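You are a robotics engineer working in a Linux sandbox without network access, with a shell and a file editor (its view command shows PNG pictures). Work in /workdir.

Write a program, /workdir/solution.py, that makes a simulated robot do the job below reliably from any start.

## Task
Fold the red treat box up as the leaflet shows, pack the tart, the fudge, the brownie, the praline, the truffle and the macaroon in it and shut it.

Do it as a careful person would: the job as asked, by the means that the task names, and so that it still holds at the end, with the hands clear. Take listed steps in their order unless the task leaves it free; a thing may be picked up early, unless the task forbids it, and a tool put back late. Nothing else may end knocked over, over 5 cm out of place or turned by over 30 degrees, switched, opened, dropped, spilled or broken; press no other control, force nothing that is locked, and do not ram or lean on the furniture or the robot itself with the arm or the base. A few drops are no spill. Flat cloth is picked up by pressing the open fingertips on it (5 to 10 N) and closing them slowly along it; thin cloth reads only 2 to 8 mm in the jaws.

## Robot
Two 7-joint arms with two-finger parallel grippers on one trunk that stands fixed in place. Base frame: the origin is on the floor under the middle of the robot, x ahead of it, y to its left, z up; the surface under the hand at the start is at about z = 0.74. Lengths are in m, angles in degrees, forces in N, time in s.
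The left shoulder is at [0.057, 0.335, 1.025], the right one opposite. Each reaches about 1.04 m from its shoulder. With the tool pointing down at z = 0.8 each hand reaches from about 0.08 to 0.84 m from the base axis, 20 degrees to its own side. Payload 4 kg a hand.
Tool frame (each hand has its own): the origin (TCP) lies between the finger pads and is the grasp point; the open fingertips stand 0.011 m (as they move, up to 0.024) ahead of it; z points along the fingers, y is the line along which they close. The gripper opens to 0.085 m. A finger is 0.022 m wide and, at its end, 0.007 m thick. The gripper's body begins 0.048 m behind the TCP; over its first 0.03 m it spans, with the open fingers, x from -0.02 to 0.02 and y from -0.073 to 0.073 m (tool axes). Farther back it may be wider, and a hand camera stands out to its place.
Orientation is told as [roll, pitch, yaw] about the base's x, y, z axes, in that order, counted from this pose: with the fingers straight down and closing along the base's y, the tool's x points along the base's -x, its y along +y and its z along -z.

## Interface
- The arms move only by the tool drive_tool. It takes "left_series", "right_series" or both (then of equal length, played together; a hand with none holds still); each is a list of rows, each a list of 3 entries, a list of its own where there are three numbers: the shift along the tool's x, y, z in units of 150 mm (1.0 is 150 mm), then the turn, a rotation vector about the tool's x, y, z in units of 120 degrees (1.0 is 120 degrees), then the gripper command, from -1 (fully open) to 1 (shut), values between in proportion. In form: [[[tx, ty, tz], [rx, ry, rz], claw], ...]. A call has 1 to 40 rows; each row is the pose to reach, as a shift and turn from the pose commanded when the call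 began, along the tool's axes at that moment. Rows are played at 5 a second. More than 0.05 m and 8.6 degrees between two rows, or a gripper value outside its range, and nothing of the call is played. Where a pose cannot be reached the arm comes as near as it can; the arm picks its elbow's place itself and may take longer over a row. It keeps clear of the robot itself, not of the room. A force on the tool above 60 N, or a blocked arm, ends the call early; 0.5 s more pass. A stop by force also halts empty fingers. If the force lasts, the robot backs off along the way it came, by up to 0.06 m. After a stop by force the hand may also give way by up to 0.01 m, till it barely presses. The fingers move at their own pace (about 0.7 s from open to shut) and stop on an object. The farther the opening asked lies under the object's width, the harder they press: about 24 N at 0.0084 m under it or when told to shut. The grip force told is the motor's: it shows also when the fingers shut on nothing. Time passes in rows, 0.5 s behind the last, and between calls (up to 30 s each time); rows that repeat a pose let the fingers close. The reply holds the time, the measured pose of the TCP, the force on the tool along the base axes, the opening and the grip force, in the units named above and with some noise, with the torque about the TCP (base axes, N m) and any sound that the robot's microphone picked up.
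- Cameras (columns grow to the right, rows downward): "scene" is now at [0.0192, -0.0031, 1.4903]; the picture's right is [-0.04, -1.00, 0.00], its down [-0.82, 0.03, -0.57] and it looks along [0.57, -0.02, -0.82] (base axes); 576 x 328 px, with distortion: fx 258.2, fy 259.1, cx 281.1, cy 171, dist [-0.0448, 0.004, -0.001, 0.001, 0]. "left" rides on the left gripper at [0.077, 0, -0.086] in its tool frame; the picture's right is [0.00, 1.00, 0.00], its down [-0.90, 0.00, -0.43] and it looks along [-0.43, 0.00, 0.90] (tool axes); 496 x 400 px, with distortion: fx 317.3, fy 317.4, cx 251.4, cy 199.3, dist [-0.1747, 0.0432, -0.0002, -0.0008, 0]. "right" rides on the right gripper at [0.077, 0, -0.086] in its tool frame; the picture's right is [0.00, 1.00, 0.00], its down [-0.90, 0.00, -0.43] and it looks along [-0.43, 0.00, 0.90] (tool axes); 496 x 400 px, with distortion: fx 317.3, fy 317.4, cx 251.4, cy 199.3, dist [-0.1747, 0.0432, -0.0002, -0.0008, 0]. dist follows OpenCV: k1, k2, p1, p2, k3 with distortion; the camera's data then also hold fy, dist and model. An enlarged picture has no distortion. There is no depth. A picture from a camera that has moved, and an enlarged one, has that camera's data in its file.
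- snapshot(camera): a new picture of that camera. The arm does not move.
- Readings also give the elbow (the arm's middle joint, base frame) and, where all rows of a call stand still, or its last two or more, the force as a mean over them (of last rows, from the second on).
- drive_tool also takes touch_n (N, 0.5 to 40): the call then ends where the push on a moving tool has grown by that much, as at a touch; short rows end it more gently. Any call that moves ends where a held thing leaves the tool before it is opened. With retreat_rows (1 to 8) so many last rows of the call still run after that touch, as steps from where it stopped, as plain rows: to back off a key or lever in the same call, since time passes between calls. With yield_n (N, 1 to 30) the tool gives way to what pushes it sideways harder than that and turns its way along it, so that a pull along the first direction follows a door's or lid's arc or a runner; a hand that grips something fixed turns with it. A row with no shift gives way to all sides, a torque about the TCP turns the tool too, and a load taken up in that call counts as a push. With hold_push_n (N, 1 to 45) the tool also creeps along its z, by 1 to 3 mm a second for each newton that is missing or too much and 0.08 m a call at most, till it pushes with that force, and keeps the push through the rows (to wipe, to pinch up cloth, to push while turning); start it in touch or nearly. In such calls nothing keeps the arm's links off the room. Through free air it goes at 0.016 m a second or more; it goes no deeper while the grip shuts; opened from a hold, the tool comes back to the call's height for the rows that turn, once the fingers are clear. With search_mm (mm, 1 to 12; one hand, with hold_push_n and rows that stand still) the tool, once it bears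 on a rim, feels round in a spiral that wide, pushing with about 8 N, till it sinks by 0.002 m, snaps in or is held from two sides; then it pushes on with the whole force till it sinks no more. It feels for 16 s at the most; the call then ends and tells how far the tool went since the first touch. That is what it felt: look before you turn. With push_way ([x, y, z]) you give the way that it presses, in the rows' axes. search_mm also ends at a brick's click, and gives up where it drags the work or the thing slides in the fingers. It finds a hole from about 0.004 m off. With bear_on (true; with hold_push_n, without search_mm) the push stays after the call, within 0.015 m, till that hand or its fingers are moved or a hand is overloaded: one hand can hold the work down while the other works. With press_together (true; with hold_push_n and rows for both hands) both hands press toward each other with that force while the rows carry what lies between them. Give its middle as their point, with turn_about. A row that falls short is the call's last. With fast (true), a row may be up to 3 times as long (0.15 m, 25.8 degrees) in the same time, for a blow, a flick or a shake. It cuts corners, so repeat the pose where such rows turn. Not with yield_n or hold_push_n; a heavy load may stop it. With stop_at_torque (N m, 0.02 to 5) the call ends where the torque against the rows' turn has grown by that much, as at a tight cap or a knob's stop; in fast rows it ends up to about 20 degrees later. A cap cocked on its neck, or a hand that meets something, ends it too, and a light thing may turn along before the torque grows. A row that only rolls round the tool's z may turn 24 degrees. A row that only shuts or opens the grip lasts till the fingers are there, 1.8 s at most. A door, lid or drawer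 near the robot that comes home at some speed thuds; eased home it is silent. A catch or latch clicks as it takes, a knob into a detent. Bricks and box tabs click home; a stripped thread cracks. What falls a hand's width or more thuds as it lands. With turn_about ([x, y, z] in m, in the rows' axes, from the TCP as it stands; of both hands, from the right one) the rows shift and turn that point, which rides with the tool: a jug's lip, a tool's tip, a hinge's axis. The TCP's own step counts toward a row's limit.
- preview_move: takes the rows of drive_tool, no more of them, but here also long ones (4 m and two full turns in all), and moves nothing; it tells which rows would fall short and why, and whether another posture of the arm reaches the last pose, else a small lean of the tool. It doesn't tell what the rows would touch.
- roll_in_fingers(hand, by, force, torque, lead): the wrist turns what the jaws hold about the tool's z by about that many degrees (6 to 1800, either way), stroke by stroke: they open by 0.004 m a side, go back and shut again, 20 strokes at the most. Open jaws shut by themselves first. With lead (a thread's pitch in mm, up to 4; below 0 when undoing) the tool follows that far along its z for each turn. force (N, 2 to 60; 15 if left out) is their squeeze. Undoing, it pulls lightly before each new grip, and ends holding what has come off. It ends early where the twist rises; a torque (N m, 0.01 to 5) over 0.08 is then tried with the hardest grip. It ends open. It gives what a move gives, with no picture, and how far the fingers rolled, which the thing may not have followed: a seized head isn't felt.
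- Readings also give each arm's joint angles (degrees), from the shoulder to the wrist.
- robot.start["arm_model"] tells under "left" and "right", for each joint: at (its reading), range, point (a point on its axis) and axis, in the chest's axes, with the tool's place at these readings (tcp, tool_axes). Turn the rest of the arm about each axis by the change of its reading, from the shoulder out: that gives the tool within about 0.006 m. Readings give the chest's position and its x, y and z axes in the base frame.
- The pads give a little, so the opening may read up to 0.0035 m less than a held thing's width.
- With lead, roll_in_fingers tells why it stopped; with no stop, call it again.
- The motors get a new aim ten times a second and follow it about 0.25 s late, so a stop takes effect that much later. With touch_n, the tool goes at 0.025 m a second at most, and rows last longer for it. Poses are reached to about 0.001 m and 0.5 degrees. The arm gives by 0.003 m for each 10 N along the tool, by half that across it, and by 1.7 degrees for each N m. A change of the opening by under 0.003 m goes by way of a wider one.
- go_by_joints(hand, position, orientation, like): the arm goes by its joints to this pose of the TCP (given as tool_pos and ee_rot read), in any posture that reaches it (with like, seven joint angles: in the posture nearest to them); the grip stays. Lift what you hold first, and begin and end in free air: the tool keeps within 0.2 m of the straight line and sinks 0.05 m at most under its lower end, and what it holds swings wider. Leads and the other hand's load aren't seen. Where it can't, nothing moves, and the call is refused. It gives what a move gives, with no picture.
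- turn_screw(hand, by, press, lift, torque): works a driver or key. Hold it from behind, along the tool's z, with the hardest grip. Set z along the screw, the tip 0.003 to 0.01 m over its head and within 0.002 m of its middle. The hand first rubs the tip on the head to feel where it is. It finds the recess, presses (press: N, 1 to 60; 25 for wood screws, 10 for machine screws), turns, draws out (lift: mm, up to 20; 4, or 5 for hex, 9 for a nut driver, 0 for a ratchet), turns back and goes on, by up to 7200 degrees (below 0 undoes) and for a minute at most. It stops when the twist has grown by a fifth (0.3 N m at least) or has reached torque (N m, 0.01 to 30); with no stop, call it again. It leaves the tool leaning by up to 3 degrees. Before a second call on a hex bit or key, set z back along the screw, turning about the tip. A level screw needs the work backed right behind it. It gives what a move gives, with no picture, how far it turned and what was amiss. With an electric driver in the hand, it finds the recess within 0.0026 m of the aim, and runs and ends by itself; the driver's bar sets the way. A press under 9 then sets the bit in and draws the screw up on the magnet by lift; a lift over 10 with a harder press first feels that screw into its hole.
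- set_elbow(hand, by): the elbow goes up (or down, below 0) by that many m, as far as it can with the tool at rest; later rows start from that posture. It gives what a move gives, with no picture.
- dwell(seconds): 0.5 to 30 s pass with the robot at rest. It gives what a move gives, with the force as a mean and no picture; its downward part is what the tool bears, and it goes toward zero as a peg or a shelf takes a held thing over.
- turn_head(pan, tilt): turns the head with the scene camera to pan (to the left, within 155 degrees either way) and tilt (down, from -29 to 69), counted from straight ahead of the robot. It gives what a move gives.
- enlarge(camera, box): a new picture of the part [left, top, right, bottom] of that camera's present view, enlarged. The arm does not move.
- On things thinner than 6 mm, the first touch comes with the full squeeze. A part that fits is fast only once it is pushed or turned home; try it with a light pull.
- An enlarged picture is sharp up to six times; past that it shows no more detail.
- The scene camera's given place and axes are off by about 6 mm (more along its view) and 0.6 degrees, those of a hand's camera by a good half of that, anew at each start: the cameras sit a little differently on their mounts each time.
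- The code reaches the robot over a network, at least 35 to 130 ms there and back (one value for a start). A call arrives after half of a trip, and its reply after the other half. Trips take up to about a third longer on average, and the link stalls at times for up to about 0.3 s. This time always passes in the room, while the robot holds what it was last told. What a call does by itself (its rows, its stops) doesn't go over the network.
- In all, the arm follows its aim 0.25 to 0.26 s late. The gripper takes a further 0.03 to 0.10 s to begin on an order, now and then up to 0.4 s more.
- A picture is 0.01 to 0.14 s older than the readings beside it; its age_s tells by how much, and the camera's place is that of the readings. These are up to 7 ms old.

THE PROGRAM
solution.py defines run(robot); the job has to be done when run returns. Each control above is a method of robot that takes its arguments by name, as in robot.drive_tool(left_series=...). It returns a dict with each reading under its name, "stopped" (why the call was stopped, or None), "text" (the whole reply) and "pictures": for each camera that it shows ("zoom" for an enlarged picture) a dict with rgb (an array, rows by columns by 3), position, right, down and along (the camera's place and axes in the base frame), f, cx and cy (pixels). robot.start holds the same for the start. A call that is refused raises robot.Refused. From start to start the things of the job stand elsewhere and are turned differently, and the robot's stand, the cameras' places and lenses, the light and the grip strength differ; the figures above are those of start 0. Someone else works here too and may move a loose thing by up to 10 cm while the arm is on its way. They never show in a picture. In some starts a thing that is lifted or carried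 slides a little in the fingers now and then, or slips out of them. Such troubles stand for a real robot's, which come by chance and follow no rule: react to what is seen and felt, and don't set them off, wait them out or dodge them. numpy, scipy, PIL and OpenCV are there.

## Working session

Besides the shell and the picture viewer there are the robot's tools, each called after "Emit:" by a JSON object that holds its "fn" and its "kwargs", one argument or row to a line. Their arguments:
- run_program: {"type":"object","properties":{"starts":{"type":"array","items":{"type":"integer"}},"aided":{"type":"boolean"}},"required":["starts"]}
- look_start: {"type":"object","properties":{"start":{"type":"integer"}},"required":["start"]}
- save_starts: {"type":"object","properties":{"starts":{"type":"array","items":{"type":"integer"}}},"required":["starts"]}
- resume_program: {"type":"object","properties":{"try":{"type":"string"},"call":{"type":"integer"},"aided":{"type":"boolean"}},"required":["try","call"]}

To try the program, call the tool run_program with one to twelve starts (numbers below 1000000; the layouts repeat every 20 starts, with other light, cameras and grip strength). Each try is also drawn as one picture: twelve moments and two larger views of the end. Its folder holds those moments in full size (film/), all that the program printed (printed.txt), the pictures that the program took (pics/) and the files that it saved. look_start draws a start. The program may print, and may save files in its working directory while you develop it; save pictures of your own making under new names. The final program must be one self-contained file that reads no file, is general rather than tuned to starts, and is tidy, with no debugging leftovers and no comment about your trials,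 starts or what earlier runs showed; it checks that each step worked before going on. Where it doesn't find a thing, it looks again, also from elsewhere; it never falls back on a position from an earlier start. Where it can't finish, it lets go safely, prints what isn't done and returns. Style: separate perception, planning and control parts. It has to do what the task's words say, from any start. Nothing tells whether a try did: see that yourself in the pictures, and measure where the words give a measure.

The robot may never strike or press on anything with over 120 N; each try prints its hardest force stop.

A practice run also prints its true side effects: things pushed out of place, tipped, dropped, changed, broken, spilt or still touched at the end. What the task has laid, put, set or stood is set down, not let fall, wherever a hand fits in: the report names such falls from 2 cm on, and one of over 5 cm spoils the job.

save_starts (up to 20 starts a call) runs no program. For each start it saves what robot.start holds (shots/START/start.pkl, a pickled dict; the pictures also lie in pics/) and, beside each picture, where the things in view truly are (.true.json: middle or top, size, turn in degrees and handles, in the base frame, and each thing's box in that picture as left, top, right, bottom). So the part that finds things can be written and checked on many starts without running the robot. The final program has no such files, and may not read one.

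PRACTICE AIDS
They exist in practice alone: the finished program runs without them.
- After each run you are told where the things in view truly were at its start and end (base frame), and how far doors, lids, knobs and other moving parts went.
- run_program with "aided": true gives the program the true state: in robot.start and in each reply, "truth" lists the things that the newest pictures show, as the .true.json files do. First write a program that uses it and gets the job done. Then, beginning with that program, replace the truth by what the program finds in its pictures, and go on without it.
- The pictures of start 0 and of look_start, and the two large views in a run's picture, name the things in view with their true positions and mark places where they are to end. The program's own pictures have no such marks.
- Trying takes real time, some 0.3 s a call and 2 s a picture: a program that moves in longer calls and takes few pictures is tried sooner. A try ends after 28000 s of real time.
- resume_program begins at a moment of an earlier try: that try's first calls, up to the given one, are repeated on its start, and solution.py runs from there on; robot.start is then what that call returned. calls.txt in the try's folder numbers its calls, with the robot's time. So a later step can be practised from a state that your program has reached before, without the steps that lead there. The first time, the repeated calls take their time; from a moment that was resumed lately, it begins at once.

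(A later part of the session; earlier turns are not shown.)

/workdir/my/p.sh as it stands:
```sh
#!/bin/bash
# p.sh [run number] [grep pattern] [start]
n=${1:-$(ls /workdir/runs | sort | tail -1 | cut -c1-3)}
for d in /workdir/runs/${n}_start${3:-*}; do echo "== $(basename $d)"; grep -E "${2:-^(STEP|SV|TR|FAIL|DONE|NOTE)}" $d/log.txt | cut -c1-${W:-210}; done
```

Emit:
{"fn": "run_program", "kwargs": {
  "starts": [0,1,2,4,7,9,12,13,15,16,18,19],
  "aided": true
}}

```text
start 0: the program ran to its end; ended at 510 s after 310 calls; force stops 0; side effects: treats lid is still touched; treats front is still touched; picture: runs/047_start0/film.png
truly, at the start (base frame, m): red treat box middle [0.538, -0.167, 0.741], turned 148.0 degrees; tart middle [0.471, 0.069, 0.749], turned 100.0 degrees; red treat box inside top [0.537, -0.168, 0.743], turned 148.0 degrees; fudge middle [0.694, 0.139, 0.749], turned 10.0 degrees; brownie middle [0.454, 0.295, 0.749], turned 28.0 degrees; praline middle [0.533, 0.162, 0.748], turned 84.0 degrees; truffle middle [0.615, 0.271, 0.753], turned 146.0 degrees; macaroon middle [0.462, 0.179, 0.752], turned 62.0 degrees; red treat box front wall middle [0.603, -0.061, 0.741], turned to -0.0 degrees (shut 90.0, open 0.0); red treat box right side middle [0.436, -0.105, 0.741], turned to 0.0 degrees (shut 90.0, open 0.0); red treat box right front ear middle [0.501, 0.0, 0.741], turned to -0.0 degrees (shut 90.0, open 0.0); red treat box wall top middle [0.619, -0.035, 0.741], turned to -0.0 degrees (shut 90.0, open 0.0); red treat box inner wall middle [0.635, -0.009, 0.741], turned to -0.0 degrees (shut 90.0, open 0.0); red treat box left side middle [0.64, -0.229, 0.741], turned to -0.0 degrees (shut 90.0, open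 0.0); red treat box back wall middle [0.473, -0.273, 0.741], turned to -0.0 degrees (shut 90.0, open 0.0); red treat box left front ear middle [0.704, -0.125, 0.741], turned to -0.0 degrees (shut 90.0, open 0.0)
truly, at the end (base frame, m): red treat box middle [0.525, -0.099, 0.741], turned 180.0 degrees; tart middle [0.472, -0.073, 0.752], turned 102.0 degrees; red treat box inside top [0.525, -0.1, 0.743], turned 180.0 degrees; fudge middle [0.473, -0.134, 0.752], turned -1.0 degrees; brownie middle [0.528, -0.071, 0.752], turned -1.0 degrees; praline middle [0.58, -0.076, 0.751], turned 83.0 degrees; truffle middle [0.581, -0.134, 0.756], turned 145.0 degrees; macaroon middle [0.524, -0.132, 0.755], turned 56.0 degrees; red treat box wall top middle [0.526, -0.005, 0.797], turned to 80.0 degrees (shut 90.0, open 0.0); red treat box front wall middle [0.526, -0.002, 0.769], turned to 90.0 degrees (shut 90.0, open 0.0); red treat box inner wall middle [0.526, -0.009, 0.771], turned to 99.1 degrees (shut 90.0, open 0.0); red treat box lid middle [0.525, -0.135, 0.866], turned to 39.4 degrees (shut 90.0, open 0.0); red treat box left front ear middle [0.589, -0.006, 0.77], turned to 89.7 degrees (shut 90.0, open 0.0); red treat box back wall middle [0.524, -0.195, 0.769], turned to 90.9 degrees (shut 90.0, open 0.0); red treat box left lid wing middle [0.616, -0.117, 0.855], turned to 79.8 degrees (shut 90.0, open 0.0); red treat box left back ear middle [0.588, -0.186, 0.77], turned to 102.2 degrees (shut 90.0, open 0.0)
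truly, parts that move: red treat box front wall turns from 90 (shut) to 0 (open) degrees: -0 at the start, -0 to 90.5 on the way, 90 at the end; red treat box right side turns from 90 (shut) to 0 (open) degrees: 0 at the start, 0 to 158.4 on the way, 89 at the end; red treat box right front ear turns from 90 (shut) to 0 (open) degrees: -0 at the start, -68.1 to 161.4 on the way, 89.6 at the end; red treat box wall top turns from 90 (shut) to 0 (open) degrees: -0 at the start, -0.5 to 96.9 on the way, 80 at the end; red treat box inner wall turns from 90 (shut) to 0 (open) degrees: -0 at the start, -0 to 109.3 on the way, 99.1 at the end; red treat box left side turns from 90 (shut) to 0 (open) degrees: -0 at the start, -0 to 159.4 on the way, 89.6 at the end; red treat box back wall turns from 90 (shut) to 0 (open) degrees: -0 at the start, -0.1 to 90.9 on the way, 90.9 at the end; red treat box left front ear turns from 90 (shut) to 0 (open) degrees: -0 at the start, -71.8 to 160.3 on the way, 89.7 at the end

start 1: the program ran to its end; ended at 220 s after 141 calls; force stops 0; side effects: treats is still touched; treats front is still touched; treats roll is still touched; treats inner is still touched; picture: runs/047_start1/film.png
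truly, at the start (base frame, m): red treat box middle [0.593, -0.315, 0.741], turned 134.0 degrees; tart middle [0.579, -0.024, 0.749], turned -151.0 degrees; red treat box inside top [0.592, -0.316, 0.743], turned 134.0 degrees; fudge middle [0.484, -0.03, 0.749], turned -93.0 degrees; brownie middle [0.601, 0.083, 0.749], turned -140.0 degrees; praline middle [0.525, 0.28, 0.748], turned 69.0 degrees; truffle middle [0.72, 0.012, 0.753], turned 141.0 degrees; macaroon middle [0.687, 0.158, 0.752], turned -67.0 degrees; red treat box right back ear middle [0.422, -0.314, 0.741], turned to 0.0 degrees (shut 90.0, open 0.0); red treat box right side middle [0.51, -0.229, 0.741], turned to 0.0 degrees (shut 90.0, open 0.0); red treat box back wall middle [0.504, -0.401, 0.741], turned to -0.0 degrees (shut 90.0, open 0.0); red treat box right lid wing middle [0.34, -0.408, 0.741], turned to 0.0 degrees (shut 90.0, open 0.0); red treat box right front ear middle [0.599, -0.144, 0.741], turned to 0.0 degrees (shut 90.0, open 0.0); red treat box lid middle [0.418, -0.484, 0.741], turned to -0.0 degrees (shut 90.0, open 0.0); red treat box front wall middle [0.683, -0.228, 0.741], turned to -0.0 degrees (shut 90.0, open 0.0); red treat box left back ear middle [0.588, -0.485, 0.741], turned to 0.0 degrees (shut 90.0, open 0.0)
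truly, at the end (base frame, m): red treat box middle [0.58, -0.305, 0.741], turned 177.0 degrees; tart middle [0.579, -0.024, 0.749], turned -151.0 degrees; red treat box inside top [0.58, -0.307, 0.743], turned 177.0 degrees; fudge middle [0.484, -0.03, 0.749], turned -93.0 degrees; praline middle [0.525, 0.28, 0.748], turned 69.0 degrees; truffle middle [0.72, 0.012, 0.753], turned 141.0 degrees; macaroon middle [0.687, 0.158, 0.752], turned -67.0 degrees; red treat box inner wall middle [0.584, -0.215, 0.773], turned to 119.1 degrees (shut 90.0, open 0.0); red treat box front wall middle [0.584, -0.209, 0.769], turned to 90.4 degrees (shut 90.0, open 0.0); red treat box wall top middle [0.584, -0.212, 0.798], turned to 60.5 degrees (shut 90.0, open 0.0); red treat box right front ear middle [0.521, -0.209, 0.77], turned to 90.0 degrees (shut 90.0, open 0.0); red treat box back wall middle [0.574, -0.429, 0.741], turned to 0.2 degrees (shut 90.0, open 0.0); red treat box right back ear middle [0.512, -0.397, 0.77], turned to 86.8 degrees (shut 90.0, open 0.0); red treat box left back ear middle [0.638, -0.404, 0.77], turned to 84.8 degrees (shut 90.0, open 0.0); red treat box left front ear middle [0.647, -0.215, 0.77], turned to 90.0 degrees (shut 90.0, open 0.0); red treat box right side middle [0.487, -0.301, 0.769], turned to 88.4 degrees (shut 90.0, open 0.0)
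truly, parts that move: red treat box right back ear turns from 90 (shut) to 0 (open) degrees: 0 at the start, -63.3 to 162.8 on the way, 86.8 at the end; red treat box right side turns from 90 (shut) to 0 (open) degrees: 0 at the start, 0 to 156.9 on the way, 88.4 at the end; red treat box back wall turns from 90 (shut) to 0 (open) degrees: -0 at the start, -0 to 1.2 on the way, 0.2 at the end; red treat box right lid wing turns from 90 (shut) to 0 (open) degrees: 0 at the start, 0 to 0.9 on the way, 0.9 at the end; red treat box right front ear turns from 90 (shut) to 0 (open) degrees: 0 at the start, -63.3 to 162.6 on the way, 90 at the end; red treat box lid turns from 90 (shut) to 0 (open) degrees: -0 at the start, -0 to 0.1 on the way, -0 at the end; red treat box front wall turns from 90 (shut) to 0 (open) degrees: -0 at the start, -0 to 90.5 on the way, 90.4 at the end; red treat box left back ear turns from 90 (shut) to 0 (open) degrees: 0 at the start, -72.5 to 159.8 on the way, 84.8 at the end

start 2: the program ran to its end; ended at 238 s after 161 calls; force stops 0; side effects: treats is still touched; treats front is still touched; treats roll is still touched; treats inner is still touched; picture: runs/047_start2/film.png
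truly, at the start (base frame, m): red treat box middle [0.438, -0.171, 0.741], turned 160.0 degrees; tart middle [0.612, 0.185, 0.749], turned -154.0 degrees; red treat box inside top [0.437, -0.173, 0.743], turned 160.0 degrees; fudge middle [0.543, 0.307, 0.749], turned 85.0 degrees; brownie middle [0.453, 0.15, 0.749], turned -12.0 degrees; praline middle [0.466, 0.233, 0.748], turned 57.0 degrees; truffle middle [0.519, 0.098, 0.753], turned -57.0 degrees; macaroon middle [0.653, 0.094, 0.752], turned 38.0 degrees; red treat box left front ear middle [0.591, -0.096, 0.741], turned to -0.0 degrees (shut 90.0, open 0.0); red treat box front wall middle [0.48, -0.054, 0.741], turned to -0.0 degrees (shut 90.0, open 0.0); red treat box wall top middle [0.49, -0.025, 0.741], turned to -0.0 degrees (shut 90.0, open 0.0); red treat box left side middle [0.55, -0.211, 0.741], turned to 0.0 degrees (shut 90.0, open 0.0); red treat box inner wall middle [0.5, 0.004, 0.741], turned to -0.0 degrees (shut 90.0, open 0.0); box leaflet middle [0.778, -0.207, 0.873], turned -75.0 degrees; red treat box right front ear middle [0.367, -0.015, 0.741], turned to -0.0 degrees (shut 90.0, open 0.0); red treat box right side middle [0.325, -0.131, 0.741], turned to 0.0 degrees (shut 90.0, open 0.0)
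truly, at the end (base frame, m): red treat box middle [0.439, -0.18, 0.741], turned 180.0 degrees; tart middle [0.612, 0.185, 0.749], turned -154.0 degrees; red treat box inside top [0.439, -0.182, 0.743], turned 180.0 degrees; fudge middle [0.543, 0.307, 0.749], turned 85.0 degrees; brownie middle [0.453, 0.15, 0.749], turned -12.0 degrees; praline middle [0.466, 0.233, 0.748], turned 57.0 degrees; truffle middle [0.519, 0.098, 0.753], turned -57.0 degrees; macaroon middle [0.653, 0.094, 0.752], turned 38.0 degrees; red treat box front wall middle [0.439, -0.084, 0.769], turned to 90.3 degrees (shut 90.0, open 0.0); red treat box inner wall middle [0.439, -0.09, 0.772], turned to 110.1 degrees (shut 90.0, open 0.0); red treat box wall top middle [0.439, -0.087, 0.798], turned to 69.9 degrees (shut 90.0, open 0.0); red treat box right front ear middle [0.376, -0.087, 0.77], turned to 89.9 degrees (shut 90.0, open 0.0); red treat box back wall middle [0.439, -0.304, 0.741], turned to 0.2 degrees (shut 90.0, open 0.0); red treat box left back ear middle [0.502, -0.276, 0.77], turned to 85.0 degrees (shut 90.0, open 0.0); red treat box right back ear middle [0.376, -0.277, 0.77], turned to 82.6 degrees (shut 90.0, open 0.0); red treat box left front ear middle [0.502, -0.087, 0.77], turned to 89.9 degrees (shut 90.0, open 0.0)
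truly, parts that move: red treat box left front ear turns from 90 (shut) to 0 (open) degrees: -0 at the start, -73.2 to 155.9 on the way, 89.9 at the end; red treat box front wall turns from 90 (shut) to 0 (open) degrees: -0 at the start, -0 to 90.6 on the way, 90.3 at the end; red treat box wall top turns from 90 (shut) to 0 (open) degrees: -0 at the start, -0.3 to 69.9 on the way, 69.9 at the end; red treat box left side turns from 90 (shut) to 0 (open) degrees: 0 at the start, 0 to 159.7 on the way, 88.3 at the end; red treat box inner wall turns from 90 (shut) to 0 (open) degrees: -0 at the start, -0 to 120.6 on the way, 110.1 at the end; red treat box right front ear turns from 90 (shut) to 0 (open) degrees: -0 at the start, -69.1 to 158 on the way, 89.9 at the end; red treat box right side turns from 90 (shut) to 0 (open) degrees: 0 at the start, 0 to 158.5 on the way, 89.2 at the end; red treat box lid flap turns from 90 (shut) to 0 (open) degrees: 0 at the start, 0 to 0.2 on the way, 0.2 at the end

start 4: the program ran to its end; ended at 203 s after 136 calls; force stops 0; side effects: treats is still touched; treats front is still touched; treats roll is still touched; treats inner is still touched; picture: runs/047_start4/film.png
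truly, at the start (base frame, m): red treat box middle [0.539, -0.223, 0.741], turned 157.0 degrees; tart middle [0.503, 0.116, 0.749], turned 174.0 degrees; red treat box inside top [0.538, -0.225, 0.743], turned 157.0 degrees; fudge middle [0.469, 0.205, 0.749], turned -11.0 degrees; brownie middle [0.612, 0.124, 0.749], turned 81.0 degrees; praline middle [0.691, 0.165, 0.748], turned 125.0 degrees; truffle middle [0.542, 0.362, 0.753], turned -44.0 degrees; macaroon middle [0.714, 0.051, 0.752], turned -96.0 degrees; red treat box right side middle [0.429, -0.176, 0.741], turned to 0.0 degrees (shut 90.0, open 0.0); red treat box front wall middle [0.588, -0.109, 0.741], turned to -0.0 degrees (shut 90.0, open 0.0); red treat box right front ear middle [0.478, -0.064, 0.741], turned to -0.0 degrees (shut 90.0, open 0.0); red treat box wall top middle [0.6, -0.081, 0.741], turned to -0.0 degrees (shut 90.0, open 0.0); red treat box back wall middle [0.489, -0.337, 0.741], turned to -0.0 degrees (shut 90.0, open 0.0); red treat box left side middle [0.648, -0.271, 0.741], turned to -0.0 degrees (shut 90.0, open 0.0); red treat box inner wall middle [0.612, -0.053, 0.741], turned to -0.0 degrees (shut 90.0, open 0.0); red treat box right back ear middle [0.381, -0.289, 0.741], turned to 0.0 degrees (shut 90.0, open 0.0)
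truly, at the end (base frame, m): red treat box middle [0.535, -0.18, 0.741], turned 178.0 degrees; tart middle [0.503, 0.116, 0.749], turned 174.0 degrees; red treat box inside top [0.535, -0.182, 0.743], turned 178.0 degrees; fudge middle [0.469, 0.205, 0.749], turned -11.0 degrees; brownie middle [0.612, 0.124, 0.749], turned 81.0 degrees; praline middle [0.691, 0.165, 0.748], turned 125.0 degrees; truffle middle [0.542, 0.362, 0.753], turned -44.0 degrees; macaroon middle [0.714, 0.051, 0.752], turned -96.0 degrees; red treat box inner wall middle [0.538, -0.09, 0.773], turned to 118.4 degrees (shut 90.0, open 0.0); red treat box front wall middle [0.538, -0.084, 0.769], turned to 90.4 degrees (shut 90.0, open 0.0); red treat box wall top middle [0.538, -0.087, 0.798], turned to 61.2 degrees (shut 90.0, open 0.0); red treat box right front ear middle [0.475, -0.085, 0.769], turned to 90.0 degrees (shut 90.0, open 0.0); red treat box back wall middle [0.531, -0.304, 0.741], turned to 0.2 degrees (shut 90.0, open 0.0); red treat box right back ear middle [0.47, -0.274, 0.769], turned to 84.4 degrees (shut 90.0, open 0.0); red treat box left back ear middle [0.595, -0.278, 0.77], turned to 83.5 degrees (shut 90.0, open 0.0); red treat box left front ear middle [0.601, -0.089, 0.77], turned to 90.0 degrees (shut 90.0, open 0.0)
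truly, parts that move: red treat box right side turns from 90 (shut) to 0 (open) degrees: 0 at the start, 0 to 158.6 on the way, 89.8 at the end; red treat box front wall turns from 90 (shut) to 0 (open) degrees: -0 at the start, -0 to 90.5 on the way, 90.4 at the end; red treat box right front ear turns from 90 (shut) to 0 (open) degrees: -0 at the start, -68.7 to 162.3 on the way, 90 at the end; red treat box wall top turns from 90 (shut) to 0 (open) degrees: -0 at the start, -0.2 to 61.2 on the way, 61.2 at the end; red treat box back wall turns from 90 (shut) to 0 (open) degrees: -0 at the start, -0 to 2.9 on the way, 0.2 at the end; red treat box left side turns from 90 (shut) to 0 (open) degrees: -0 at the start, -0 to 159.7 on the way, 87.7 at the end; red treat box inner wall turns from 90 (shut) to 0 (open) degrees: -0 at the start, -0 to 128.2 on the way, 118.4 at the end; red treat box right back ear turns from 90 (shut) to 0 (open) degrees: 0 at the start, -68.6 to 164.7 on the way, 84.4 at the end

start 7: the program ran to its end; ended at 482 s after 300 calls; force stops 1, the hardest at 62 N; side effects: treats lid is still touched; treats front is still touched; picture: runs/047_start7/film.png
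truly, at the start (base frame, m): red treat box middle [0.392, -0.073, 0.741], turned 172.0 degrees; tart middle [0.493, 0.206, 0.749], turned 84.0 degrees; red treat box inside top [0.392, -0.075, 0.743], turned 172.0 degrees; fudge middle [0.359, 0.362, 0.749], turned -80.0 degrees; brownie middle [0.243, 0.082, 0.749], turned 68.0 degrees; praline middle [0.385, 0.229, 0.748], turned 122.0 degrees; truffle middle [0.584, 0.225, 0.753], turned 52.0 degrees; macaroon middle [0.283, 0.174, 0.752], turned -164.0 degrees; red treat box left side middle [0.51, -0.089, 0.741], turned to 0.0 degrees (shut 90.0, open 0.0); red treat box left front ear middle [0.526, 0.033, 0.741], turned to -0.0 degrees (shut 90.0, open 0.0); red treat box front wall middle [0.409, 0.05, 0.741], turned to -0.0 degrees (shut 90.0, open 0.0); red treat box wall top middle [0.413, 0.081, 0.741], turned to -0.0 degrees (shut 90.0, open 0.0); red treat box left back ear middle [0.494, -0.21, 0.741], turned to 0.0 degrees (shut 90.0, open 0.0); box leaflet middle [0.711, -0.097, 0.873], turned -86.0 degrees; red treat box back wall middle [0.376, -0.196, 0.741], turned to -0.0 degrees (shut 90.0, open 0.0); red treat box inner wall middle [0.417, 0.111, 0.741], turned to -0.0 degrees (shut 90.0, open 0.0)
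truly, at the end (base frame, m): red treat box middle [0.392, -0.155, 0.741], turned -179.0 degrees; tart middle [0.34, -0.132, 0.752], turned 84.0 degrees; red treat box inside top [0.392, -0.157, 0.743], turned -179.0 degrees; fudge middle [0.341, -0.193, 0.752], turned 1.0 degrees; brownie middle [0.398, -0.129, 0.752], turned 91.0 degrees; praline middle [0.445, -0.129, 0.751], turned 123.0 degrees; truffle middle [0.446, -0.189, 0.756], turned 52.0 degrees; macaroon middle [0.392, -0.192, 0.755], turned -163.0 degrees; red treat box wall top middle [0.39, -0.062, 0.797], turned to 80.9 degrees (shut 90.0, open 0.0); red treat box lid middle [0.392, -0.192, 0.867], turned to 39.0 degrees (shut 90.0, open 0.0); red treat box front wall middle [0.39, -0.058, 0.769], turned to 89.6 degrees (shut 90.0, open 0.0); red treat box inner wall middle [0.39, -0.065, 0.77], turned to 98.3 degrees (shut 90.0, open 0.0); red treat box left front ear middle [0.453, -0.061, 0.77], turned to 89.6 degrees (shut 90.0, open 0.0); red treat box right front ear middle [0.328, -0.063, 0.77], turned to 89.7 degrees (shut 90.0, open 0.0); red treat box back wall middle [0.393, -0.251, 0.769], turned to 90.7 degrees (shut 90.0, open 0.0); red treat box left lid wing middle [0.483, -0.172, 0.856], turned to 79.1 degrees (shut 90.0, open 0.0)
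truly, parts that move: red treat box left side turns from 90 (shut) to 0 (open) degrees: 0 at the start, 0 to 158.7 on the way, 90 at the end; red treat box left front ear turns from 90 (shut) to 0 (open) degrees: -0 at the start, -71 to 161.4 on the way, 89.6 at the end; red treat box front wall turns from 90 (shut) to 0 (open) degrees: -0 at the start, -0 to 90.6 on the way, 89.6 at the end; red treat box wall top turns from 90 (shut) to 0 (open) degrees: -0 at the start, -0.4 to 97 on the way, 80.9 at the end; red treat box left back ear turns from 90 (shut) to 0 (open) degrees: 0 at the start, -70.9 to 163.4 on the way, 86.1 at the end; red treat box back wall turns from 90 (shut) to 0 (open) degrees: -0 at the start, -0.1 to 90.7 on the way, 90.7 at the end; red treat box inner wall turns from 90 (shut) to 0 (open) degrees: -0 at the start, -0 to 108.9 on the way, 98.3 at the end; red treat box lid flap turns from 90 (shut) to 0 (open) degrees: 0 at the start, 0 to 142.8 on the way, 77.8 at the end

start 9: the program ran to its end; ended at 373 s after 241 calls; force stops 0; side effects: treats is still touched; picture: runs/047_start9/film.png
truly, at the start (base frame, m): red treat box middle [0.506, -0.067, 0.741], turned 175.0 degrees; tart middle [0.437, 0.217, 0.749], turned 148.0 degrees; red treat box inside top [0.506, -0.069, 0.743], turned 175.0 degrees; fudge middle [0.276, 0.125, 0.749], turned 27.0 degrees; brownie middle [0.524, 0.392, 0.749], turned -73.0 degrees; praline middle [0.553, 0.217, 0.748], turned 117.0 degrees; truffle middle [0.462, 0.323, 0.753], turned 58.0 degrees; macaroon middle [0.309, 0.271, 0.752], turned -110.0 degrees; red treat box right side middle [0.387, -0.056, 0.741], turned to 0.0 degrees (shut 90.0, open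 0.0); red treat box right front ear middle [0.399, 0.066, 0.741], turned to -0.0 degrees (shut 90.0, open 0.0); red treat box right back ear middle [0.376, -0.178, 0.741], turned to 0.0 degrees (shut 90.0, open 0.0); red treat box front wall middle [0.517, 0.056, 0.741], turned to -0.0 degrees (shut 90.0, open 0.0); red treat box wall top middle [0.52, 0.087, 0.741], turned to -0.0 degrees (shut 90.0, open 0.0); red treat box back wall middle [0.494, -0.191, 0.741], turned to -0.0 degrees (shut 90.0, open 0.0); red treat box inner wall middle [0.523, 0.117, 0.741], turned to -0.0 degrees (shut 90.0, open 0.0); red treat box left side middle [0.624, -0.078, 0.741], turned to 0.0 degrees (shut 90.0, open 0.0)
truly, at the end (base frame, m): red treat box middle [0.452, -0.127, 0.741], turned 179.0 degrees; tart middle [0.437, 0.217, 0.749], turned 148.0 degrees; red treat box inside top [0.452, -0.129, 0.743], turned 179.0 degrees; fudge middle [0.276, 0.125, 0.749], turned 27.0 degrees; brownie middle [0.524, 0.392, 0.749], turned -73.0 degrees; praline middle [0.553, 0.217, 0.748], turned 117.0 degrees; truffle middle [0.462, 0.323, 0.753], turned 58.0 degrees; macaroon middle [0.309, 0.271, 0.752], turned -110.0 degrees; red treat box inner wall middle [0.453, -0.037, 0.771], turned to 99.2 degrees (shut 90.0, open 0.0); red treat box front wall middle [0.453, -0.03, 0.769], turned to 89.6 degrees (shut 90.0, open 0.0); red treat box wall top middle [0.453, -0.033, 0.797], turned to 80.0 degrees (shut 90.0, open 0.0); red treat box lid flap middle [0.448, -0.451, 0.835], turned to 71.9 degrees (shut 90.0, open 0.0); red treat box left front ear middle [0.516, -0.034, 0.77], turned to 89.7 degrees (shut 90.0, open 0.0); red treat box right front ear middle [0.39, -0.033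, 0.77], turned to 89.6 degrees (shut 90.0, open 0.0); red treat box left side middle [0.544, -0.128, 0.769], turned to 88.7 degrees (shut 90.0, open 0.0); red treat box right side middle [0.36, -0.126, 0.769], turned to 88.7 degrees (shut 90.0, open 0.0)
truly, parts that move: red treat box right side turns from 90 (shut) to 0 (open) degrees: 0 at the start, 0 to 158.6 on the way, 88.7 at the end; red treat box right front ear turns from 90 (shut) to 0 (open) degrees: -0 at the start, -69.3 to 159.7 on the way, 89.6 at the end; red treat box right back ear turns from 90 (shut) to 0 (open) degrees: 0 at the start, -69.2 to 161.5 on the way, 82.7 at the end; red treat box front wall turns from 90 (shut) to 0 (open) degrees: -0 at the start, -0 to 90.5 on the way, 89.6 at the end; red treat box wall top turns from 90 (shut) to 0 (open) degrees: -0 at the start, -0.2 to 97.2 on the way, 80 at the end; red treat box back wall turns from 90 (shut) to 0 (open) degrees: -0 at the start, -0.1 to 1.9 on the way, -0.1 at the end; red treat box inner wall turns from 90 (shut) to 0 (open) degrees: -0 at the start, -0 to 109.3 on the way, 99.2 at the end; red treat box left side turns from 90 (shut) to 0 (open) degrees: 0 at the start, 0 to 159.3 on the way, 88.7 at the end

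start 12: the program ran to its end; ended at 584 s after 349 calls; force stops 0; side effects: none; picture: runs/047_start12/film.png
truly, at the start (base frame, m): red treat box middle [0.507, -0.091, 0.741], turned 152.0 degrees; tart middle [0.516, 0.359, 0.749], turned -73.0 degrees; red treat box inside top [0.506, -0.093, 0.743], turned 152.0 degrees; fudge middle [0.674, 0.292, 0.749], turned -149.0 degrees; brownie middle [0.608, 0.174, 0.749], turned 109.0 degrees; praline middle [0.44, 0.22, 0.748], turned -169.0 degrees; truffle middle [0.734, 0.188, 0.753], turned 169.0 degrees; macaroon middle [0.422, 0.339, 0.752], turned 120.0 degrees; red treat box right side middle [0.402, -0.036, 0.741], turned to 0.0 degrees (shut 90.0, open 0.0); red treat box right back ear middle [0.344, -0.144, 0.741], turned to 0.0 degrees (shut 90.0, open 0.0); red treat box right front ear middle [0.459, 0.073, 0.741], turned to -0.0 degrees (shut 90.0, open 0.0); red treat box back wall middle [0.449, -0.201, 0.741], turned to -0.0 degrees (shut 90.0, open 0.0); red treat box front wall middle [0.565, 0.019, 0.741], turned to -0.0 degrees (shut 90.0, open 0.0); red treat box wall top middle [0.579, 0.046, 0.741], turned to -0.0 degrees (shut 90.0, open 0.0); red treat box inner wall middle [0.593, 0.073, 0.741], turned to -0.0 degrees (shut 90.0, open 0.0); red treat box right lid wing middle [0.296, -0.259, 0.741], turned to 0.0 degrees (shut 90.0, open 0.0)
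truly, at the end (base frame, m): red treat box middle [0.519, -0.062, 0.741], turned 179.0 degrees; tart middle [0.467, -0.037, 0.752], turned -73.0 degrees; red treat box inside top [0.519, -0.064, 0.743], turned 179.0 degrees; fudge middle [0.465, -0.096, 0.752], turned 179.0 degrees; brownie middle [0.521, -0.035, 0.752], turned 89.0 degrees; praline middle [0.574, -0.04, 0.751], turned -170.0 degrees; truffle middle [0.572, -0.098, 0.756], turned 168.0 degrees; macaroon middle [0.517, -0.096, 0.755], turned 119.0 degrees; red treat box wall top middle [0.52, 0.031, 0.797], turned to 80.3 degrees (shut 90.0, open 0.0); red treat box front wall middle [0.52, 0.035, 0.769], turned to 89.6 degrees (shut 90.0, open 0.0); red treat box inner wall middle [0.52, 0.028, 0.771], turned to 98.8 degrees (shut 90.0, open 0.0); red treat box lid flap middle [0.52, 0.024, 0.767], turned to 88.6 degrees (shut 90.0, open 0.0); red treat box left front ear middle [0.582, 0.031, 0.769], turned to 89.6 degrees (shut 90.0, open 0.0); red treat box right side middle [0.427, -0.061, 0.769], turned to 89.5 degrees (shut 90.0, open 0.0); red treat box right lid wing middle [0.431, -0.063, 0.771], turned to 88.1 degrees (shut 90.0, open 0.0); red treat box lid middle [0.519, -0.067, 0.793], turned to 91.7 degrees (shut 90.0, open 0.0)
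truly, parts that move: red treat box right side turns from 90 (shut) to 0 (open) degrees: 0 at the start, 0 to 158 on the way, 89.5 at the end; red treat box right back ear turns from 90 (shut) to 0 (open) degrees: 0 at the start, -68.5 to 158.7 on the way, 90 at the end; red treat box right front ear turns from 90 (shut) to 0 (open) degrees: -0 at the start, -68.6 to 161.4 on the way, 89.9 at the end; red treat box back wall turns from 90 (shut) to 0 (open) degrees: -0 at the start, -0.2 to 90.5 on the way, 90.4 at the end; red treat box front wall turns from 90 (shut) to 0 (open) degrees: -0 at the start, -0.1 to 90.5 on the way, 89.6 at the end; red treat box wall top turns from 90 (shut) to 0 (open) degrees: -0 at the start, -0.2 to 96.9 on the way, 80.3 at the end; red treat box inner wall turns from 90 (shut) to 0 (open) degrees: -0 at the start, -0 to 109.8 on the way, 98.8 at the end; red treat box right lid wing turns from 90 (shut) to 0 (open) degrees: 0 at the start, 0 to 143.9 on the way, 88.1 at the end

start 13: the program ran to its end; ended at 198 s after 127 calls; force stops 0; side effects: treats is still touched; treats front is still touched; treats roll is still touched; treats inner is still touched; picture: runs/047_start13/film.png
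truly, at the start (base frame, m): red treat box middle [0.416, -0.112, 0.741], turned -163.0 degrees; tart middle [0.362, 0.128, 0.749], turned -61.0 degrees; red treat box inside top [0.416, -0.113, 0.743], turned -163.0 degrees; fudge middle [0.394, 0.351, 0.749], turned 64.0 degrees; brownie middle [0.332, 0.207, 0.749], turned 86.0 degrees; praline middle [0.455, 0.156, 0.748], turned 147.0 degrees; truffle middle [0.527, 0.245, 0.753], turned 43.0 degrees; macaroon middle [0.541, 0.163, 0.752], turned 62.0 degrees; red treat box front wall middle [0.379, 0.007, 0.741], turned to -0.0 degrees (shut 90.0, open 0.0); red treat box wall top middle [0.37, 0.037, 0.741], turned to -0.0 degrees (shut 90.0, open 0.0); red treat box inner wall middle [0.361, 0.066, 0.741], turned to -0.0 degrees (shut 90.0, open 0.0); red treat box right front ear middle [0.266, -0.029, 0.741], turned to -0.0 degrees (shut 90.0, open 0.0); red treat box right side middle [0.302, -0.147, 0.741], turned to 0.0 degrees (shut 90.0, open 0.0); red treat box left front ear middle [0.494, 0.04, 0.741], turned to -0.0 degrees (shut 90.0, open 0.0); red treat box left side middle [0.53, -0.077, 0.741], turned to 0.0 degrees (shut 90.0, open 0.0); red treat box back wall middle [0.452, -0.231, 0.741], turned to -0.0 degrees (shut 90.0, open 0.0)
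truly, at the end (base frame, m): red treat box middle [0.456, -0.162, 0.741], turned -177.0 degrees; tart middle [0.362, 0.128, 0.749], turned -61.0 degrees; red treat box inside top [0.456, -0.164, 0.743], turned -177.0 degrees; fudge middle [0.394, 0.351, 0.749], turned 64.0 degrees; brownie middle [0.332, 0.207, 0.749], turned 86.0 degrees; praline middle [0.455, 0.156, 0.748], turned 147.0 degrees; truffle middle [0.527, 0.245, 0.753], turned 43.0 degrees; macaroon middle [0.541, 0.163, 0.752], turned 62.0 degrees; red treat box inner wall middle [0.451, -0.072, 0.772], turned to 115.8 degrees (shut 90.0, open 0.0); red treat box front wall middle [0.451, -0.066, 0.769], turned to 90.4 degrees (shut 90.0, open 0.0); red treat box wall top middle [0.451, -0.069, 0.798], turned to 64.0 degrees (shut 90.0, open 0.0); red treat box right front ear middle [0.388, -0.072, 0.77], turned to 89.9 degrees (shut 90.0, open 0.0); red treat box back wall middle [0.461, -0.286, 0.741], turned to 0.2 degrees (shut 90.0, open 0.0); red treat box right back ear middle [0.397, -0.261, 0.77], turned to 84.1 degrees (shut 90.0, open 0.0); red treat box left back ear middle [0.523, -0.255, 0.77], turned to 83.7 degrees (shut 90.0, open 0.0); red treat box left front ear middle [0.514, -0.066, 0.77], turned to 89.9 degrees (shut 90.0, open 0.0)
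truly, parts that move: red treat box front wall turns from 90 (shut) to 0 (open) degrees: -0 at the start, -0 to 90.5 on the way, 90.4 at the end; red treat box wall top turns from 90 (shut) to 0 (open) degrees: -0 at the start, -0.4 to 66.7 on the way, 64 at the end; red treat box inner wall turns from 90 (shut) to 0 (open) degrees: -0 at the start, -0 to 116.4 on the way, 115.8 at the end; red treat box right front ear turns from 90 (shut) to 0 (open) degrees: -0 at the start, -65.5 to 156 on the way, 89.9 at the end; red treat box right side turns from 90 (shut) to 0 (open) degrees: 0 at the start, 0 to 157.5 on the way, 88.8 at the end; red treat box left front ear turns from 90 (shut) to 0 (open) degrees: -0 at the start, -72.2 to 157.7 on the way, 89.9 at the end; red treat box left side turns from 90 (shut) to 0 (open) degrees: 0 at the start, 0 to 159.5 on the way, 89.3 at the end; red treat box back wall turns from 90 (shut) to 0 (open) degrees: -0 at the start, -0 to 1.9 on the way, 0.2 at the end

start 15: the program ran to its end; ended at 227 s after 148 calls; force stops 0; side effects: treats is still touched; treats front is still touched; treats inner is still touched; picture: runs/047_start15/film.png
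truly, at the start (base frame, m): red treat box middle [0.467, -0.317, 0.741], turned 177.0 degrees; tart middle [0.311, 0.116, 0.749], turned 49.0 degrees; red treat box inside top [0.467, -0.319, 0.743], turned 177.0 degrees; fudge middle [0.425, -0.021, 0.749], turned -168.0 degrees; brownie middle [0.334, 0.256, 0.749], turned 165.0 degrees; praline middle [0.446, 0.192, 0.748], turned 165.0 degrees; truffle middle [0.655, 0.101, 0.753], turned 14.0 degrees; macaroon middle [0.64, 0.003, 0.752], turned -23.0 degrees; red treat box front wall middle [0.473, -0.193, 0.741], turned to -0.0 degrees (shut 90.0, open 0.0); red treat box wall top middle [0.475, -0.162, 0.741], turned to -0.0 degrees (shut 90.0, open 0.0); red treat box inner wall middle [0.476, -0.132, 0.741], turned to -0.0 degrees (shut 90.0, open 0.0); red treat box left front ear middle [0.592, -0.201, 0.741], turned to -0.0 degrees (shut 90.0, open 0.0); red treat box left side middle [0.587, -0.323, 0.741], turned to 0.0 degrees (shut 90.0, open 0.0); box leaflet middle [0.714, -0.35, 0.873], turned -95.0 degrees; red treat box right front ear middle [0.354, -0.189, 0.741], turned to -0.0 degrees (shut 90.0, open 0.0); red treat box right side middle [0.348, -0.312, 0.741], turned to 0.0 degrees (shut 90.0, open 0.0)
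truly, at the end (base frame, m): red treat box middle [0.382, -0.268, 0.741], turned -179.0 degrees; red treat box inside top [0.382, -0.27, 0.743], turned -179.0 degrees; fudge middle [0.425, -0.021, 0.749], turned -168.0 degrees; praline middle [0.446, 0.192, 0.748], turned 165.0 degrees; truffle middle [0.655, 0.101, 0.753], turned 14.0 degrees; macaroon middle [0.64, 0.003, 0.752], turned -23.0 degrees; red treat box inner wall middle [0.381, -0.178, 0.771], turned to 106.0 degrees (shut 90.0, open 0.0); red treat box front wall middle [0.381, -0.172, 0.769], turned to 90.3 degrees (shut 90.0, open 0.0); red treat box wall top middle [0.381, -0.176, 0.797], turned to 74.2 degrees (shut 90.0, open 0.0); red treat box right front ear middle [0.318, -0.176, 0.769], turned to 89.9 degrees (shut 90.0, open 0.0); red treat box back wall middle [0.384, -0.393, 0.742], turned to 0.3 degrees (shut 90.0, open 0.0); red treat box right back ear middle [0.321, -0.367, 0.769], turned to 81.5 degrees (shut 90.0, open 0.0); red treat box left front ear middle [0.443, -0.174, 0.769], turned to 89.9 degrees (shut 90.0, open 0.0); red treat box left back ear middle [0.446, -0.364, 0.769], turned to 84.1 degrees (shut 90.0, open 0.0); red treat box right side middle [0.29, -0.27, 0.769], turned to 89.8 degrees (shut 90.0, open 0.0); red treat box left side middle [0.473, -0.267, 0.769], turned to 90.1 degrees (shut 90.0, open 0.0)
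truly, parts that move: red treat box front wall turns from 90 (shut) to 0 (open) degrees: -0 at the start, -0.1 to 90.5 on the way, 90.3 at the end; red treat box wall top turns from 90 (shut) to 0 (open) degrees: -0 at the start, -0.2 to 97.1 on the way, 74.2 at the end; red treat box inner wall turns from 90 (shut) to 0 (open) degrees: -0 at the start, -0 to 109.6 on the way, 106 at the end; red treat box left front ear turns from 90 (shut) to 0 (open) degrees: -0 at the start, -71.9 to 159.1 on the way, 89.9 at the end; red treat box left side turns from 90 (shut) to 0 (open) degrees: 0 at the start, 0 to 159 on the way, 90.1 at the end; red treat box right front ear turns from 90 (shut) to 0 (open) degrees: -0 at the start, -67 to 159.4 on the way, 89.9 at the end; red treat box right side turns from 90 (shut) to 0 (open) degrees: 0 at the start, 0 to 157.9 on the way, 89.8 at the end; red treat box right lid wing turns from 90 (shut) to 0 (open) degrees: 0 at the start, 0 to 0.5 on the way, 0.5 at the end

start 16: the program ran to its end; ended at 249 s after 168 calls; force stops 0; side effects: treats lid is still touched; picture: runs/047_start16/film.png
truly, at the start (base frame, m): red treat box middle [0.562, -0.22, 0.742], turned 162.0 degrees; tart middle [0.368, 0.104, 0.749], turned 157.0 degrees; red treat box inside top [0.561, -0.221, 0.743], turned 162.0 degrees; fudge middle [0.384, -0.058, 0.749], turned 59.0 degrees; brownie middle [0.493, 0.031, 0.749], turned -77.0 degrees; praline middle [0.528, 0.202, 0.748], turned 62.0 degrees; truffle middle [0.549, 0.091, 0.753], turned 176.0 degrees; macaroon middle [0.645, 0.111, 0.752], turned -15.0 degrees; red treat box right side middle [0.449, -0.182, 0.742], turned to -0.0 degrees (shut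 90.0, open 0.0); red treat box right front ear middle [0.488, -0.066, 0.741], turned to 0.0 degrees (shut 90.0, open 0.0); red treat box front wall middle [0.601, -0.102, 0.741], turned to 0.0 degrees (shut 90.0, open 0.0); red treat box wall top middle [0.611, -0.073, 0.741], turned to 0.0 degrees (shut 90.0, open 0.0); red treat box inner wall middle [0.621, -0.044, 0.741], turned to 0.0 degrees (shut 90.0, open 0.0); red treat box right back ear middle [0.41, -0.298, 0.742], turned to 0.0 degrees (shut 90.0, open 0.0); red treat box back wall middle [0.522, -0.338, 0.742], turned to -0.0 degrees (shut 90.0, open 0.0); red treat box left side middle [0.675, -0.258, 0.742], turned to 0.0 degrees (shut 90.0, open 0.0)
truly, at the end (base frame, m): red treat box middle [0.532, -0.191, 0.741], turned 179.0 degrees; tart middle [0.368, 0.104, 0.749], turned 157.0 degrees; red treat box inside top [0.532, -0.193, 0.743], turned 179.0 degrees; fudge middle [0.384, -0.058, 0.749], turned 59.0 degrees; brownie middle [0.493, 0.031, 0.749], turned -77.0 degrees; truffle middle [0.549, 0.091, 0.753], turned 176.0 degrees; red treat box lid middle [0.528, -0.434, 0.741], turned to -0.0 degrees (shut 90.0, open 0.0); red treat box back wall middle [0.53, -0.315, 0.741], turned to -0.0 degrees (shut 90.0, open 0.0); red treat box right back ear middle [0.468, -0.287, 0.769], turned to 81.8 degrees (shut 90.0, open 0.0); red treat box left back ear middle [0.593, -0.289, 0.769], turned to 83.0 degrees (shut 90.0, open 0.0); red treat box right lid wing middle [0.419, -0.436, 0.742], turned to 0.4 degrees (shut 90.0, open 0.0); red treat box left lid wing middle [0.636, -0.44, 0.742], turned to 0.5 degrees (shut 90.0, open 0.0); red treat box lid flap middle [0.526, -0.549, 0.742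], turned to 0.2 degrees (shut 90.0, open 0.0); red treat box right side middle [0.441, -0.189, 0.769], turned to 89.9 degrees (shut 90.0, open 0.0); red treat box left side middle [0.624, -0.193, 0.769], turned to 89.9 degrees (shut 90.0, open 0.0); red treat box inner wall middle [0.534, -0.101, 0.77], turned to 97.5 degrees (shut 90.0, open 0.0)
truly, parts that move: red treat box right side turns from 90 (shut) to 0 (open) degrees: -0 at the start, -0 to 158.7 on the way, 89.9 at the end; red treat box right front ear turns from 90 (shut) to 0 (open) degrees: 0 at the start, -69.9 to 161.2 on the way, 89.6 at the end; red treat box front wall turns from 90 (shut) to 0 (open) degrees: 0 at the start, 0 to 90.5 on the way, 89.5 at the end; red treat box wall top turns from 90 (shut) to 0 (open) degrees: 0 at the start, -0.3 to 96 on the way, 81.7 at the end; red treat box inner wall turns from 90 (shut) to 0 (open) degrees: 0 at the start, 0 to 109.5 on the way, 97.5 at the end; red treat box right back ear turns from 90 (shut) to 0 (open) degrees: 0 at the start, -69.9 to 158.9 on the way, 81.8 at the end; red treat box back wall turns from 90 (shut) to 0 (open) degrees: -0 at the start, -0.1 to 1.4 on the way, -0 at the end; red treat box left side turns from 90 (shut) to 0 (open) degrees: 0 at the start, 0 to 158.9 on the way, 89.9 at the end

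start 18: the program ran to its end; ended at 222 s after 141 calls; force stops 0; side effects: treats is still touched; treats front is still touched; treats roll is still touched; treats inner is still touched; picture: runs/047_start18/film.png
truly, at the start (base frame, m): red treat box middle [0.605, -0.155, 0.741], turned -173.0 degrees; tart middle [0.768, 0.087, 0.749], turned 4.0 degrees; red treat box inside top [0.605, -0.157, 0.743], turned -173.0 degrees; fudge middle [0.638, 0.176, 0.749], turned 63.0 degrees; brownie middle [0.629, 0.271, 0.749], turned 29.0 degrees; praline middle [0.463, 0.261, 0.748], turned 153.0 degrees; truffle middle [0.567, 0.155, 0.753], turned -159.0 degrees; macaroon middle [0.485, 0.104, 0.752], turned 45.0 degrees; red treat box right front ear middle [0.472, -0.048, 0.741], turned to -0.0 degrees (shut 90.0, open 0.0); red treat box right side middle [0.487, -0.17, 0.741], turned to 0.0 degrees (shut 90.0, open 0.0); red treat box front wall middle [0.59, -0.032, 0.741], turned to -0.0 degrees (shut 90.0, open 0.0); red treat box wall top middle [0.586, -0.001, 0.741], turned to -0.0 degrees (shut 90.0, open 0.0); red treat box inner wall middle [0.582, 0.029, 0.741], turned to -0.0 degrees (shut 90.0, open 0.0); red treat box right back ear middle [0.503, -0.291, 0.741], turned to 0.0 degrees (shut 90.0, open 0.0); red treat box back wall middle [0.621, -0.278, 0.741], turned to -0.0 degrees (shut 90.0, open 0.0); red treat box left front ear middle [0.708, -0.018, 0.741], turned to -0.0 degrees (shut 90.0, open 0.0)
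truly, at the end (base frame, m): red treat box middle [0.527, -0.163, 0.741], turned -179.0 degrees; tart middle [0.768, 0.087, 0.749], turned 4.0 degrees; red treat box inside top [0.527, -0.165, 0.743], turned -179.0 degrees; fudge middle [0.638, 0.176, 0.749], turned 63.0 degrees; brownie middle [0.629, 0.271, 0.749], turned 29.0 degrees; praline middle [0.463, 0.261, 0.748], turned 153.0 degrees; truffle middle [0.567, 0.155, 0.753], turned -159.0 degrees; macaroon middle [0.485, 0.104, 0.752], turned 45.0 degrees; red treat box front wall middle [0.526, -0.067, 0.769], turned to 90.0 degrees (shut 90.0, open 0.0); red treat box inner wall middle [0.526, -0.073, 0.771], turned to 108.9 degrees (shut 90.0, open 0.0); red treat box wall top middle [0.526, -0.07, 0.798], turned to 71.2 degrees (shut 90.0, open 0.0); red treat box right front ear middle [0.464, -0.071, 0.769], turned to 89.6 degrees (shut 90.0, open 0.0); red treat box back wall middle [0.53, -0.288, 0.741], turned to 0.1 degrees (shut 90.0, open 0.0); red treat box left front ear middle [0.588, -0.069, 0.769], turned to 89.6 degrees (shut 90.0, open 0.0); red treat box left back ear middle [0.591, -0.258, 0.769], turned to 84.3 degrees (shut 90.0, open 0.0); red treat box right back ear middle [0.467, -0.261, 0.769], turned to 83.5 degrees (shut 90.0, open 0.0)
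truly, parts that move: red treat box right front ear turns from 90 (shut) to 0 (open) degrees: -0 at the start, -64.6 to 158.7 on the way, 89.6 at the end; red treat box right side turns from 90 (shut) to 0 (open) degrees: 0 at the start, 0 to 157.4 on the way, 89.9 at the end; red treat box front wall turns from 90 (shut) to 0 (open) degrees: -0 at the start, -0 to 90.6 on the way, 90 at the end; red treat box wall top turns from 90 (shut) to 0 (open) degrees: -0 at the start, -0.3 to 71.2 on the way, 71.2 at the end; red treat box inner wall turns from 90 (shut) to 0 (open) degrees: -0 at the start, -0 to 135.3 on the way, 108.9 at the end; red treat box right back ear turns from 90 (shut) to 0 (open) degrees: 0 at the start, -64.6 to 162.6 on the way, 83.5 at the end; red treat box back wall turns from 90 (shut) to 0 (open) degrees: -0 at the start, -0 to 2.8 on the way, 0.1 at the end; red treat box left front ear turns from 90 (shut) to 0 (open) degrees: -0 at the start, -72.7 to 159.1 on the way, 89.6 at the end

start 19: the program ran to its end; ended at 537 s after 317 calls; force stops 0; side effects: none; picture: runs/047_start19/film.png
truly, at the start (base frame, m): red treat box middle [0.45, -0.196, 0.741], turned -175.0 degrees; tart middle [0.289, 0.074, 0.749], turned 139.0 degrees; red treat box inside top [0.45, -0.198, 0.743], turned -175.0 degrees; fudge middle [0.551, 0.22, 0.749], turned -76.0 degrees; brownie middle [0.433, 0.107, 0.749], turned 61.0 degrees; praline middle [0.347, 0.179, 0.748], turned 87.0 degrees; truffle middle [0.259, 0.207, 0.753], turned -161.0 degrees; macaroon middle [0.377, 0.265, 0.752], turned -106.0 degrees; red treat box front wall middle [0.439, -0.072, 0.741], turned to -0.0 degrees (shut 90.0, open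 0.0); red treat box wall top middle [0.436, -0.041, 0.741], turned to -0.0 degrees (shut 90.0, open 0.0); red treat box inner wall middle [0.433, -0.011, 0.741], turned to -0.0 degrees (shut 90.0, open 0.0); red treat box left front ear middle [0.557, -0.063, 0.741], turned to -0.0 degrees (shut 90.0, open 0.0); red treat box right front ear middle [0.32, -0.085, 0.741], turned to -0.0 degrees (shut 90.0, open 0.0); red treat box left side middle [0.568, -0.185, 0.741], turned to 0.0 degrees (shut 90.0, open 0.0); red treat box right side middle [0.331, -0.207, 0.741], turned to 0.0 degrees (shut 90.0, open 0.0); red treat box back wall middle [0.461, -0.32, 0.741], turned to -0.0 degrees (shut 90.0, open 0.0)
truly, at the end (base frame, m): red treat box middle [0.43, -0.147, 0.741], turned 180.0 degrees; tart middle [0.378, -0.124, 0.752], turned 139.0 degrees; red treat box inside top [0.43, -0.149, 0.743], turned 180.0 degrees; fudge middle [0.378, -0.183, 0.752], turned 0.0 degrees; brownie middle [0.432, -0.121, 0.752], turned 90.0 degrees; praline middle [0.485, -0.124, 0.751], turned 87.0 degrees; truffle middle [0.483, -0.183, 0.756], turned -160.0 degrees; macaroon middle [0.43, -0.182, 0.755], turned -106.0 degrees; red treat box right back ear middle [0.367, -0.24, 0.769], turned to 89.8 degrees (shut 90.0, open 0.0); red treat box back wall middle [0.43, -0.243, 0.769], turned to 90.3 degrees (shut 90.0, open 0.0); red treat box wall top middle [0.43, -0.054, 0.797], turned to 80.3 degrees (shut 90.0, open 0.0); red treat box left back ear middle [0.492, -0.24, 0.769], turned to 89.8 degrees (shut 90.0, open 0.0); red treat box front wall middle [0.43, -0.05, 0.769], turned to 89.6 degrees (shut 90.0, open 0.0); red treat box right front ear middle [0.367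, -0.054, 0.769], turned to 89.6 degrees (shut 90.0, open 0.0); red treat box inner wall middle [0.43, -0.057, 0.771], turned to 98.8 degrees (shut 90.0, open 0.0); red treat box lid flap middle [0.43, -0.061, 0.772], turned to 90.2 degrees (shut 90.0, open 0.0)
truly, parts that move: red treat box front wall turns from 90 (shut) to 0 (open) degrees: -0 at the start, -0 to 90.5 on the way, 89.6 at the end; red treat box wall top turns from 90 (shut) to 0 (open) degrees: -0 at the start, -0.2 to 97.2 on the way, 80.3 at the end; red treat box inner wall turns from 90 (shut) to 0 (open) degrees: -0 at the start, -0 to 109.5 on the way, 98.8 at the end; red treat box left front ear turns from 90 (shut) to 0 (open) degrees: -0 at the start, -70.4 to 159.7 on the way, 89.6 at the end; red treat box right front ear turns from 90 (shut) to 0 (open) degrees: -0 at the start, -70.6 to 160.5 on the way, 89.6 at the end; red treat box left side turns from 90 (shut) to 0 (open) degrees: 0 at the start, 0 to 158.8 on the way, 88.9 at the end; red treat box right side turns from 90 (shut) to 0 (open) degrees: 0 at the start, 0 to 158.8 on the way, 88.7 at the end; red treat box back wall turns from 90 (shut) to 0 (open) degrees: -0 at the start, -0.1 to 90.5 on the way, 90.3 at the end
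```

```bash
cd /workdir; W=200 my/p.sh 047 "^(FAIL|DONE)"
```

```text
== 047_start0
FAIL Failure('the right hand did not get where it was sent') shut_lid:1503 <- dev_run:1612 J -9,57,-48,95,23,30,-37 -18,42,-23,101,-32,43,-65
== 047_start1
FAIL Failure('a move was refused: 46.0 is not a number from 1 to 45') roll_inner_wall:1317 <- fold_front:1324 <- dev_run:1612 J 68,65,17,67,36,34,-89 -30,53,-25,89,1,44,11
== 047_start12
DONE t583 at 519,-63,740 -0.6
== 047_start13
FAIL Failure('a move was refused: 46.0 is not a number from 1 to 45') roll_inner_wall:1317 <- fold_front:1324 <- dev_run:1612 J 93,57,40,107,28,13,-100 -31,52,-46,115,33,28,-29
== 047_start15
FAIL Failure('a move was refused: 46.0 is not a number from 1 to 45') roll_inner_wall:1317 <- fold_front:1324 <- dev_run:1612 J 84,56,11,91,54,40,-124 -36,40,-23,127,-12,21,28
== 047_start16
FAIL Failure('stopped in row 4 (left hand): the arm was blocked (hand on something outside); the commanded pose is now the measured one') press:1043 <- bear:1108 <- fold_up:1212 <- fold_wings:1341 <- 
== 047_start18
FAIL Failure('a move was refused: 46.0 is not a number from 1 to 45') roll_inner_wall:1317 <- fold_front:1324 <- dev_run:1612 J 81,58,39,101,24,9,-88 -23,52,-35,102,12,32,-11
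== 047_start19
DONE t537 at 431,-148,740 -0.0
== 047_start2
FAIL Failure('a move was refused: 46.0 is not a number from 1 to 45') roll_inner_wall:1317 <- fold_front:1324 <- dev_run:1612 J 94,57,40,106,25,13,-97 -33,49,-43,119,29,23,-26
== 047_start4
FAIL Failure('a move was refused: 46.0 is not a number from 1 to 45') roll_inner_wall:1317 <- fold_front:1324 <- dev_run:1612 J 79,58,36,98,32,11,-93 -24,51,-34,102,10,31,-9
== 047_start7
FAIL Failure('stopped in row 9 (right hand): the force on the tool passed its limit at 62 N (the readings are from after the stop); the commanded pose is now the measured one') shut_lid:1503 <- dev_ru
== 047_start9
FAIL Failure('the lid does not come off the table') raise_back:1363 <- dev_run:1612 J 23,54,-32,89,26,33,-61 -53,45,-14,84,-17,76,-43
```

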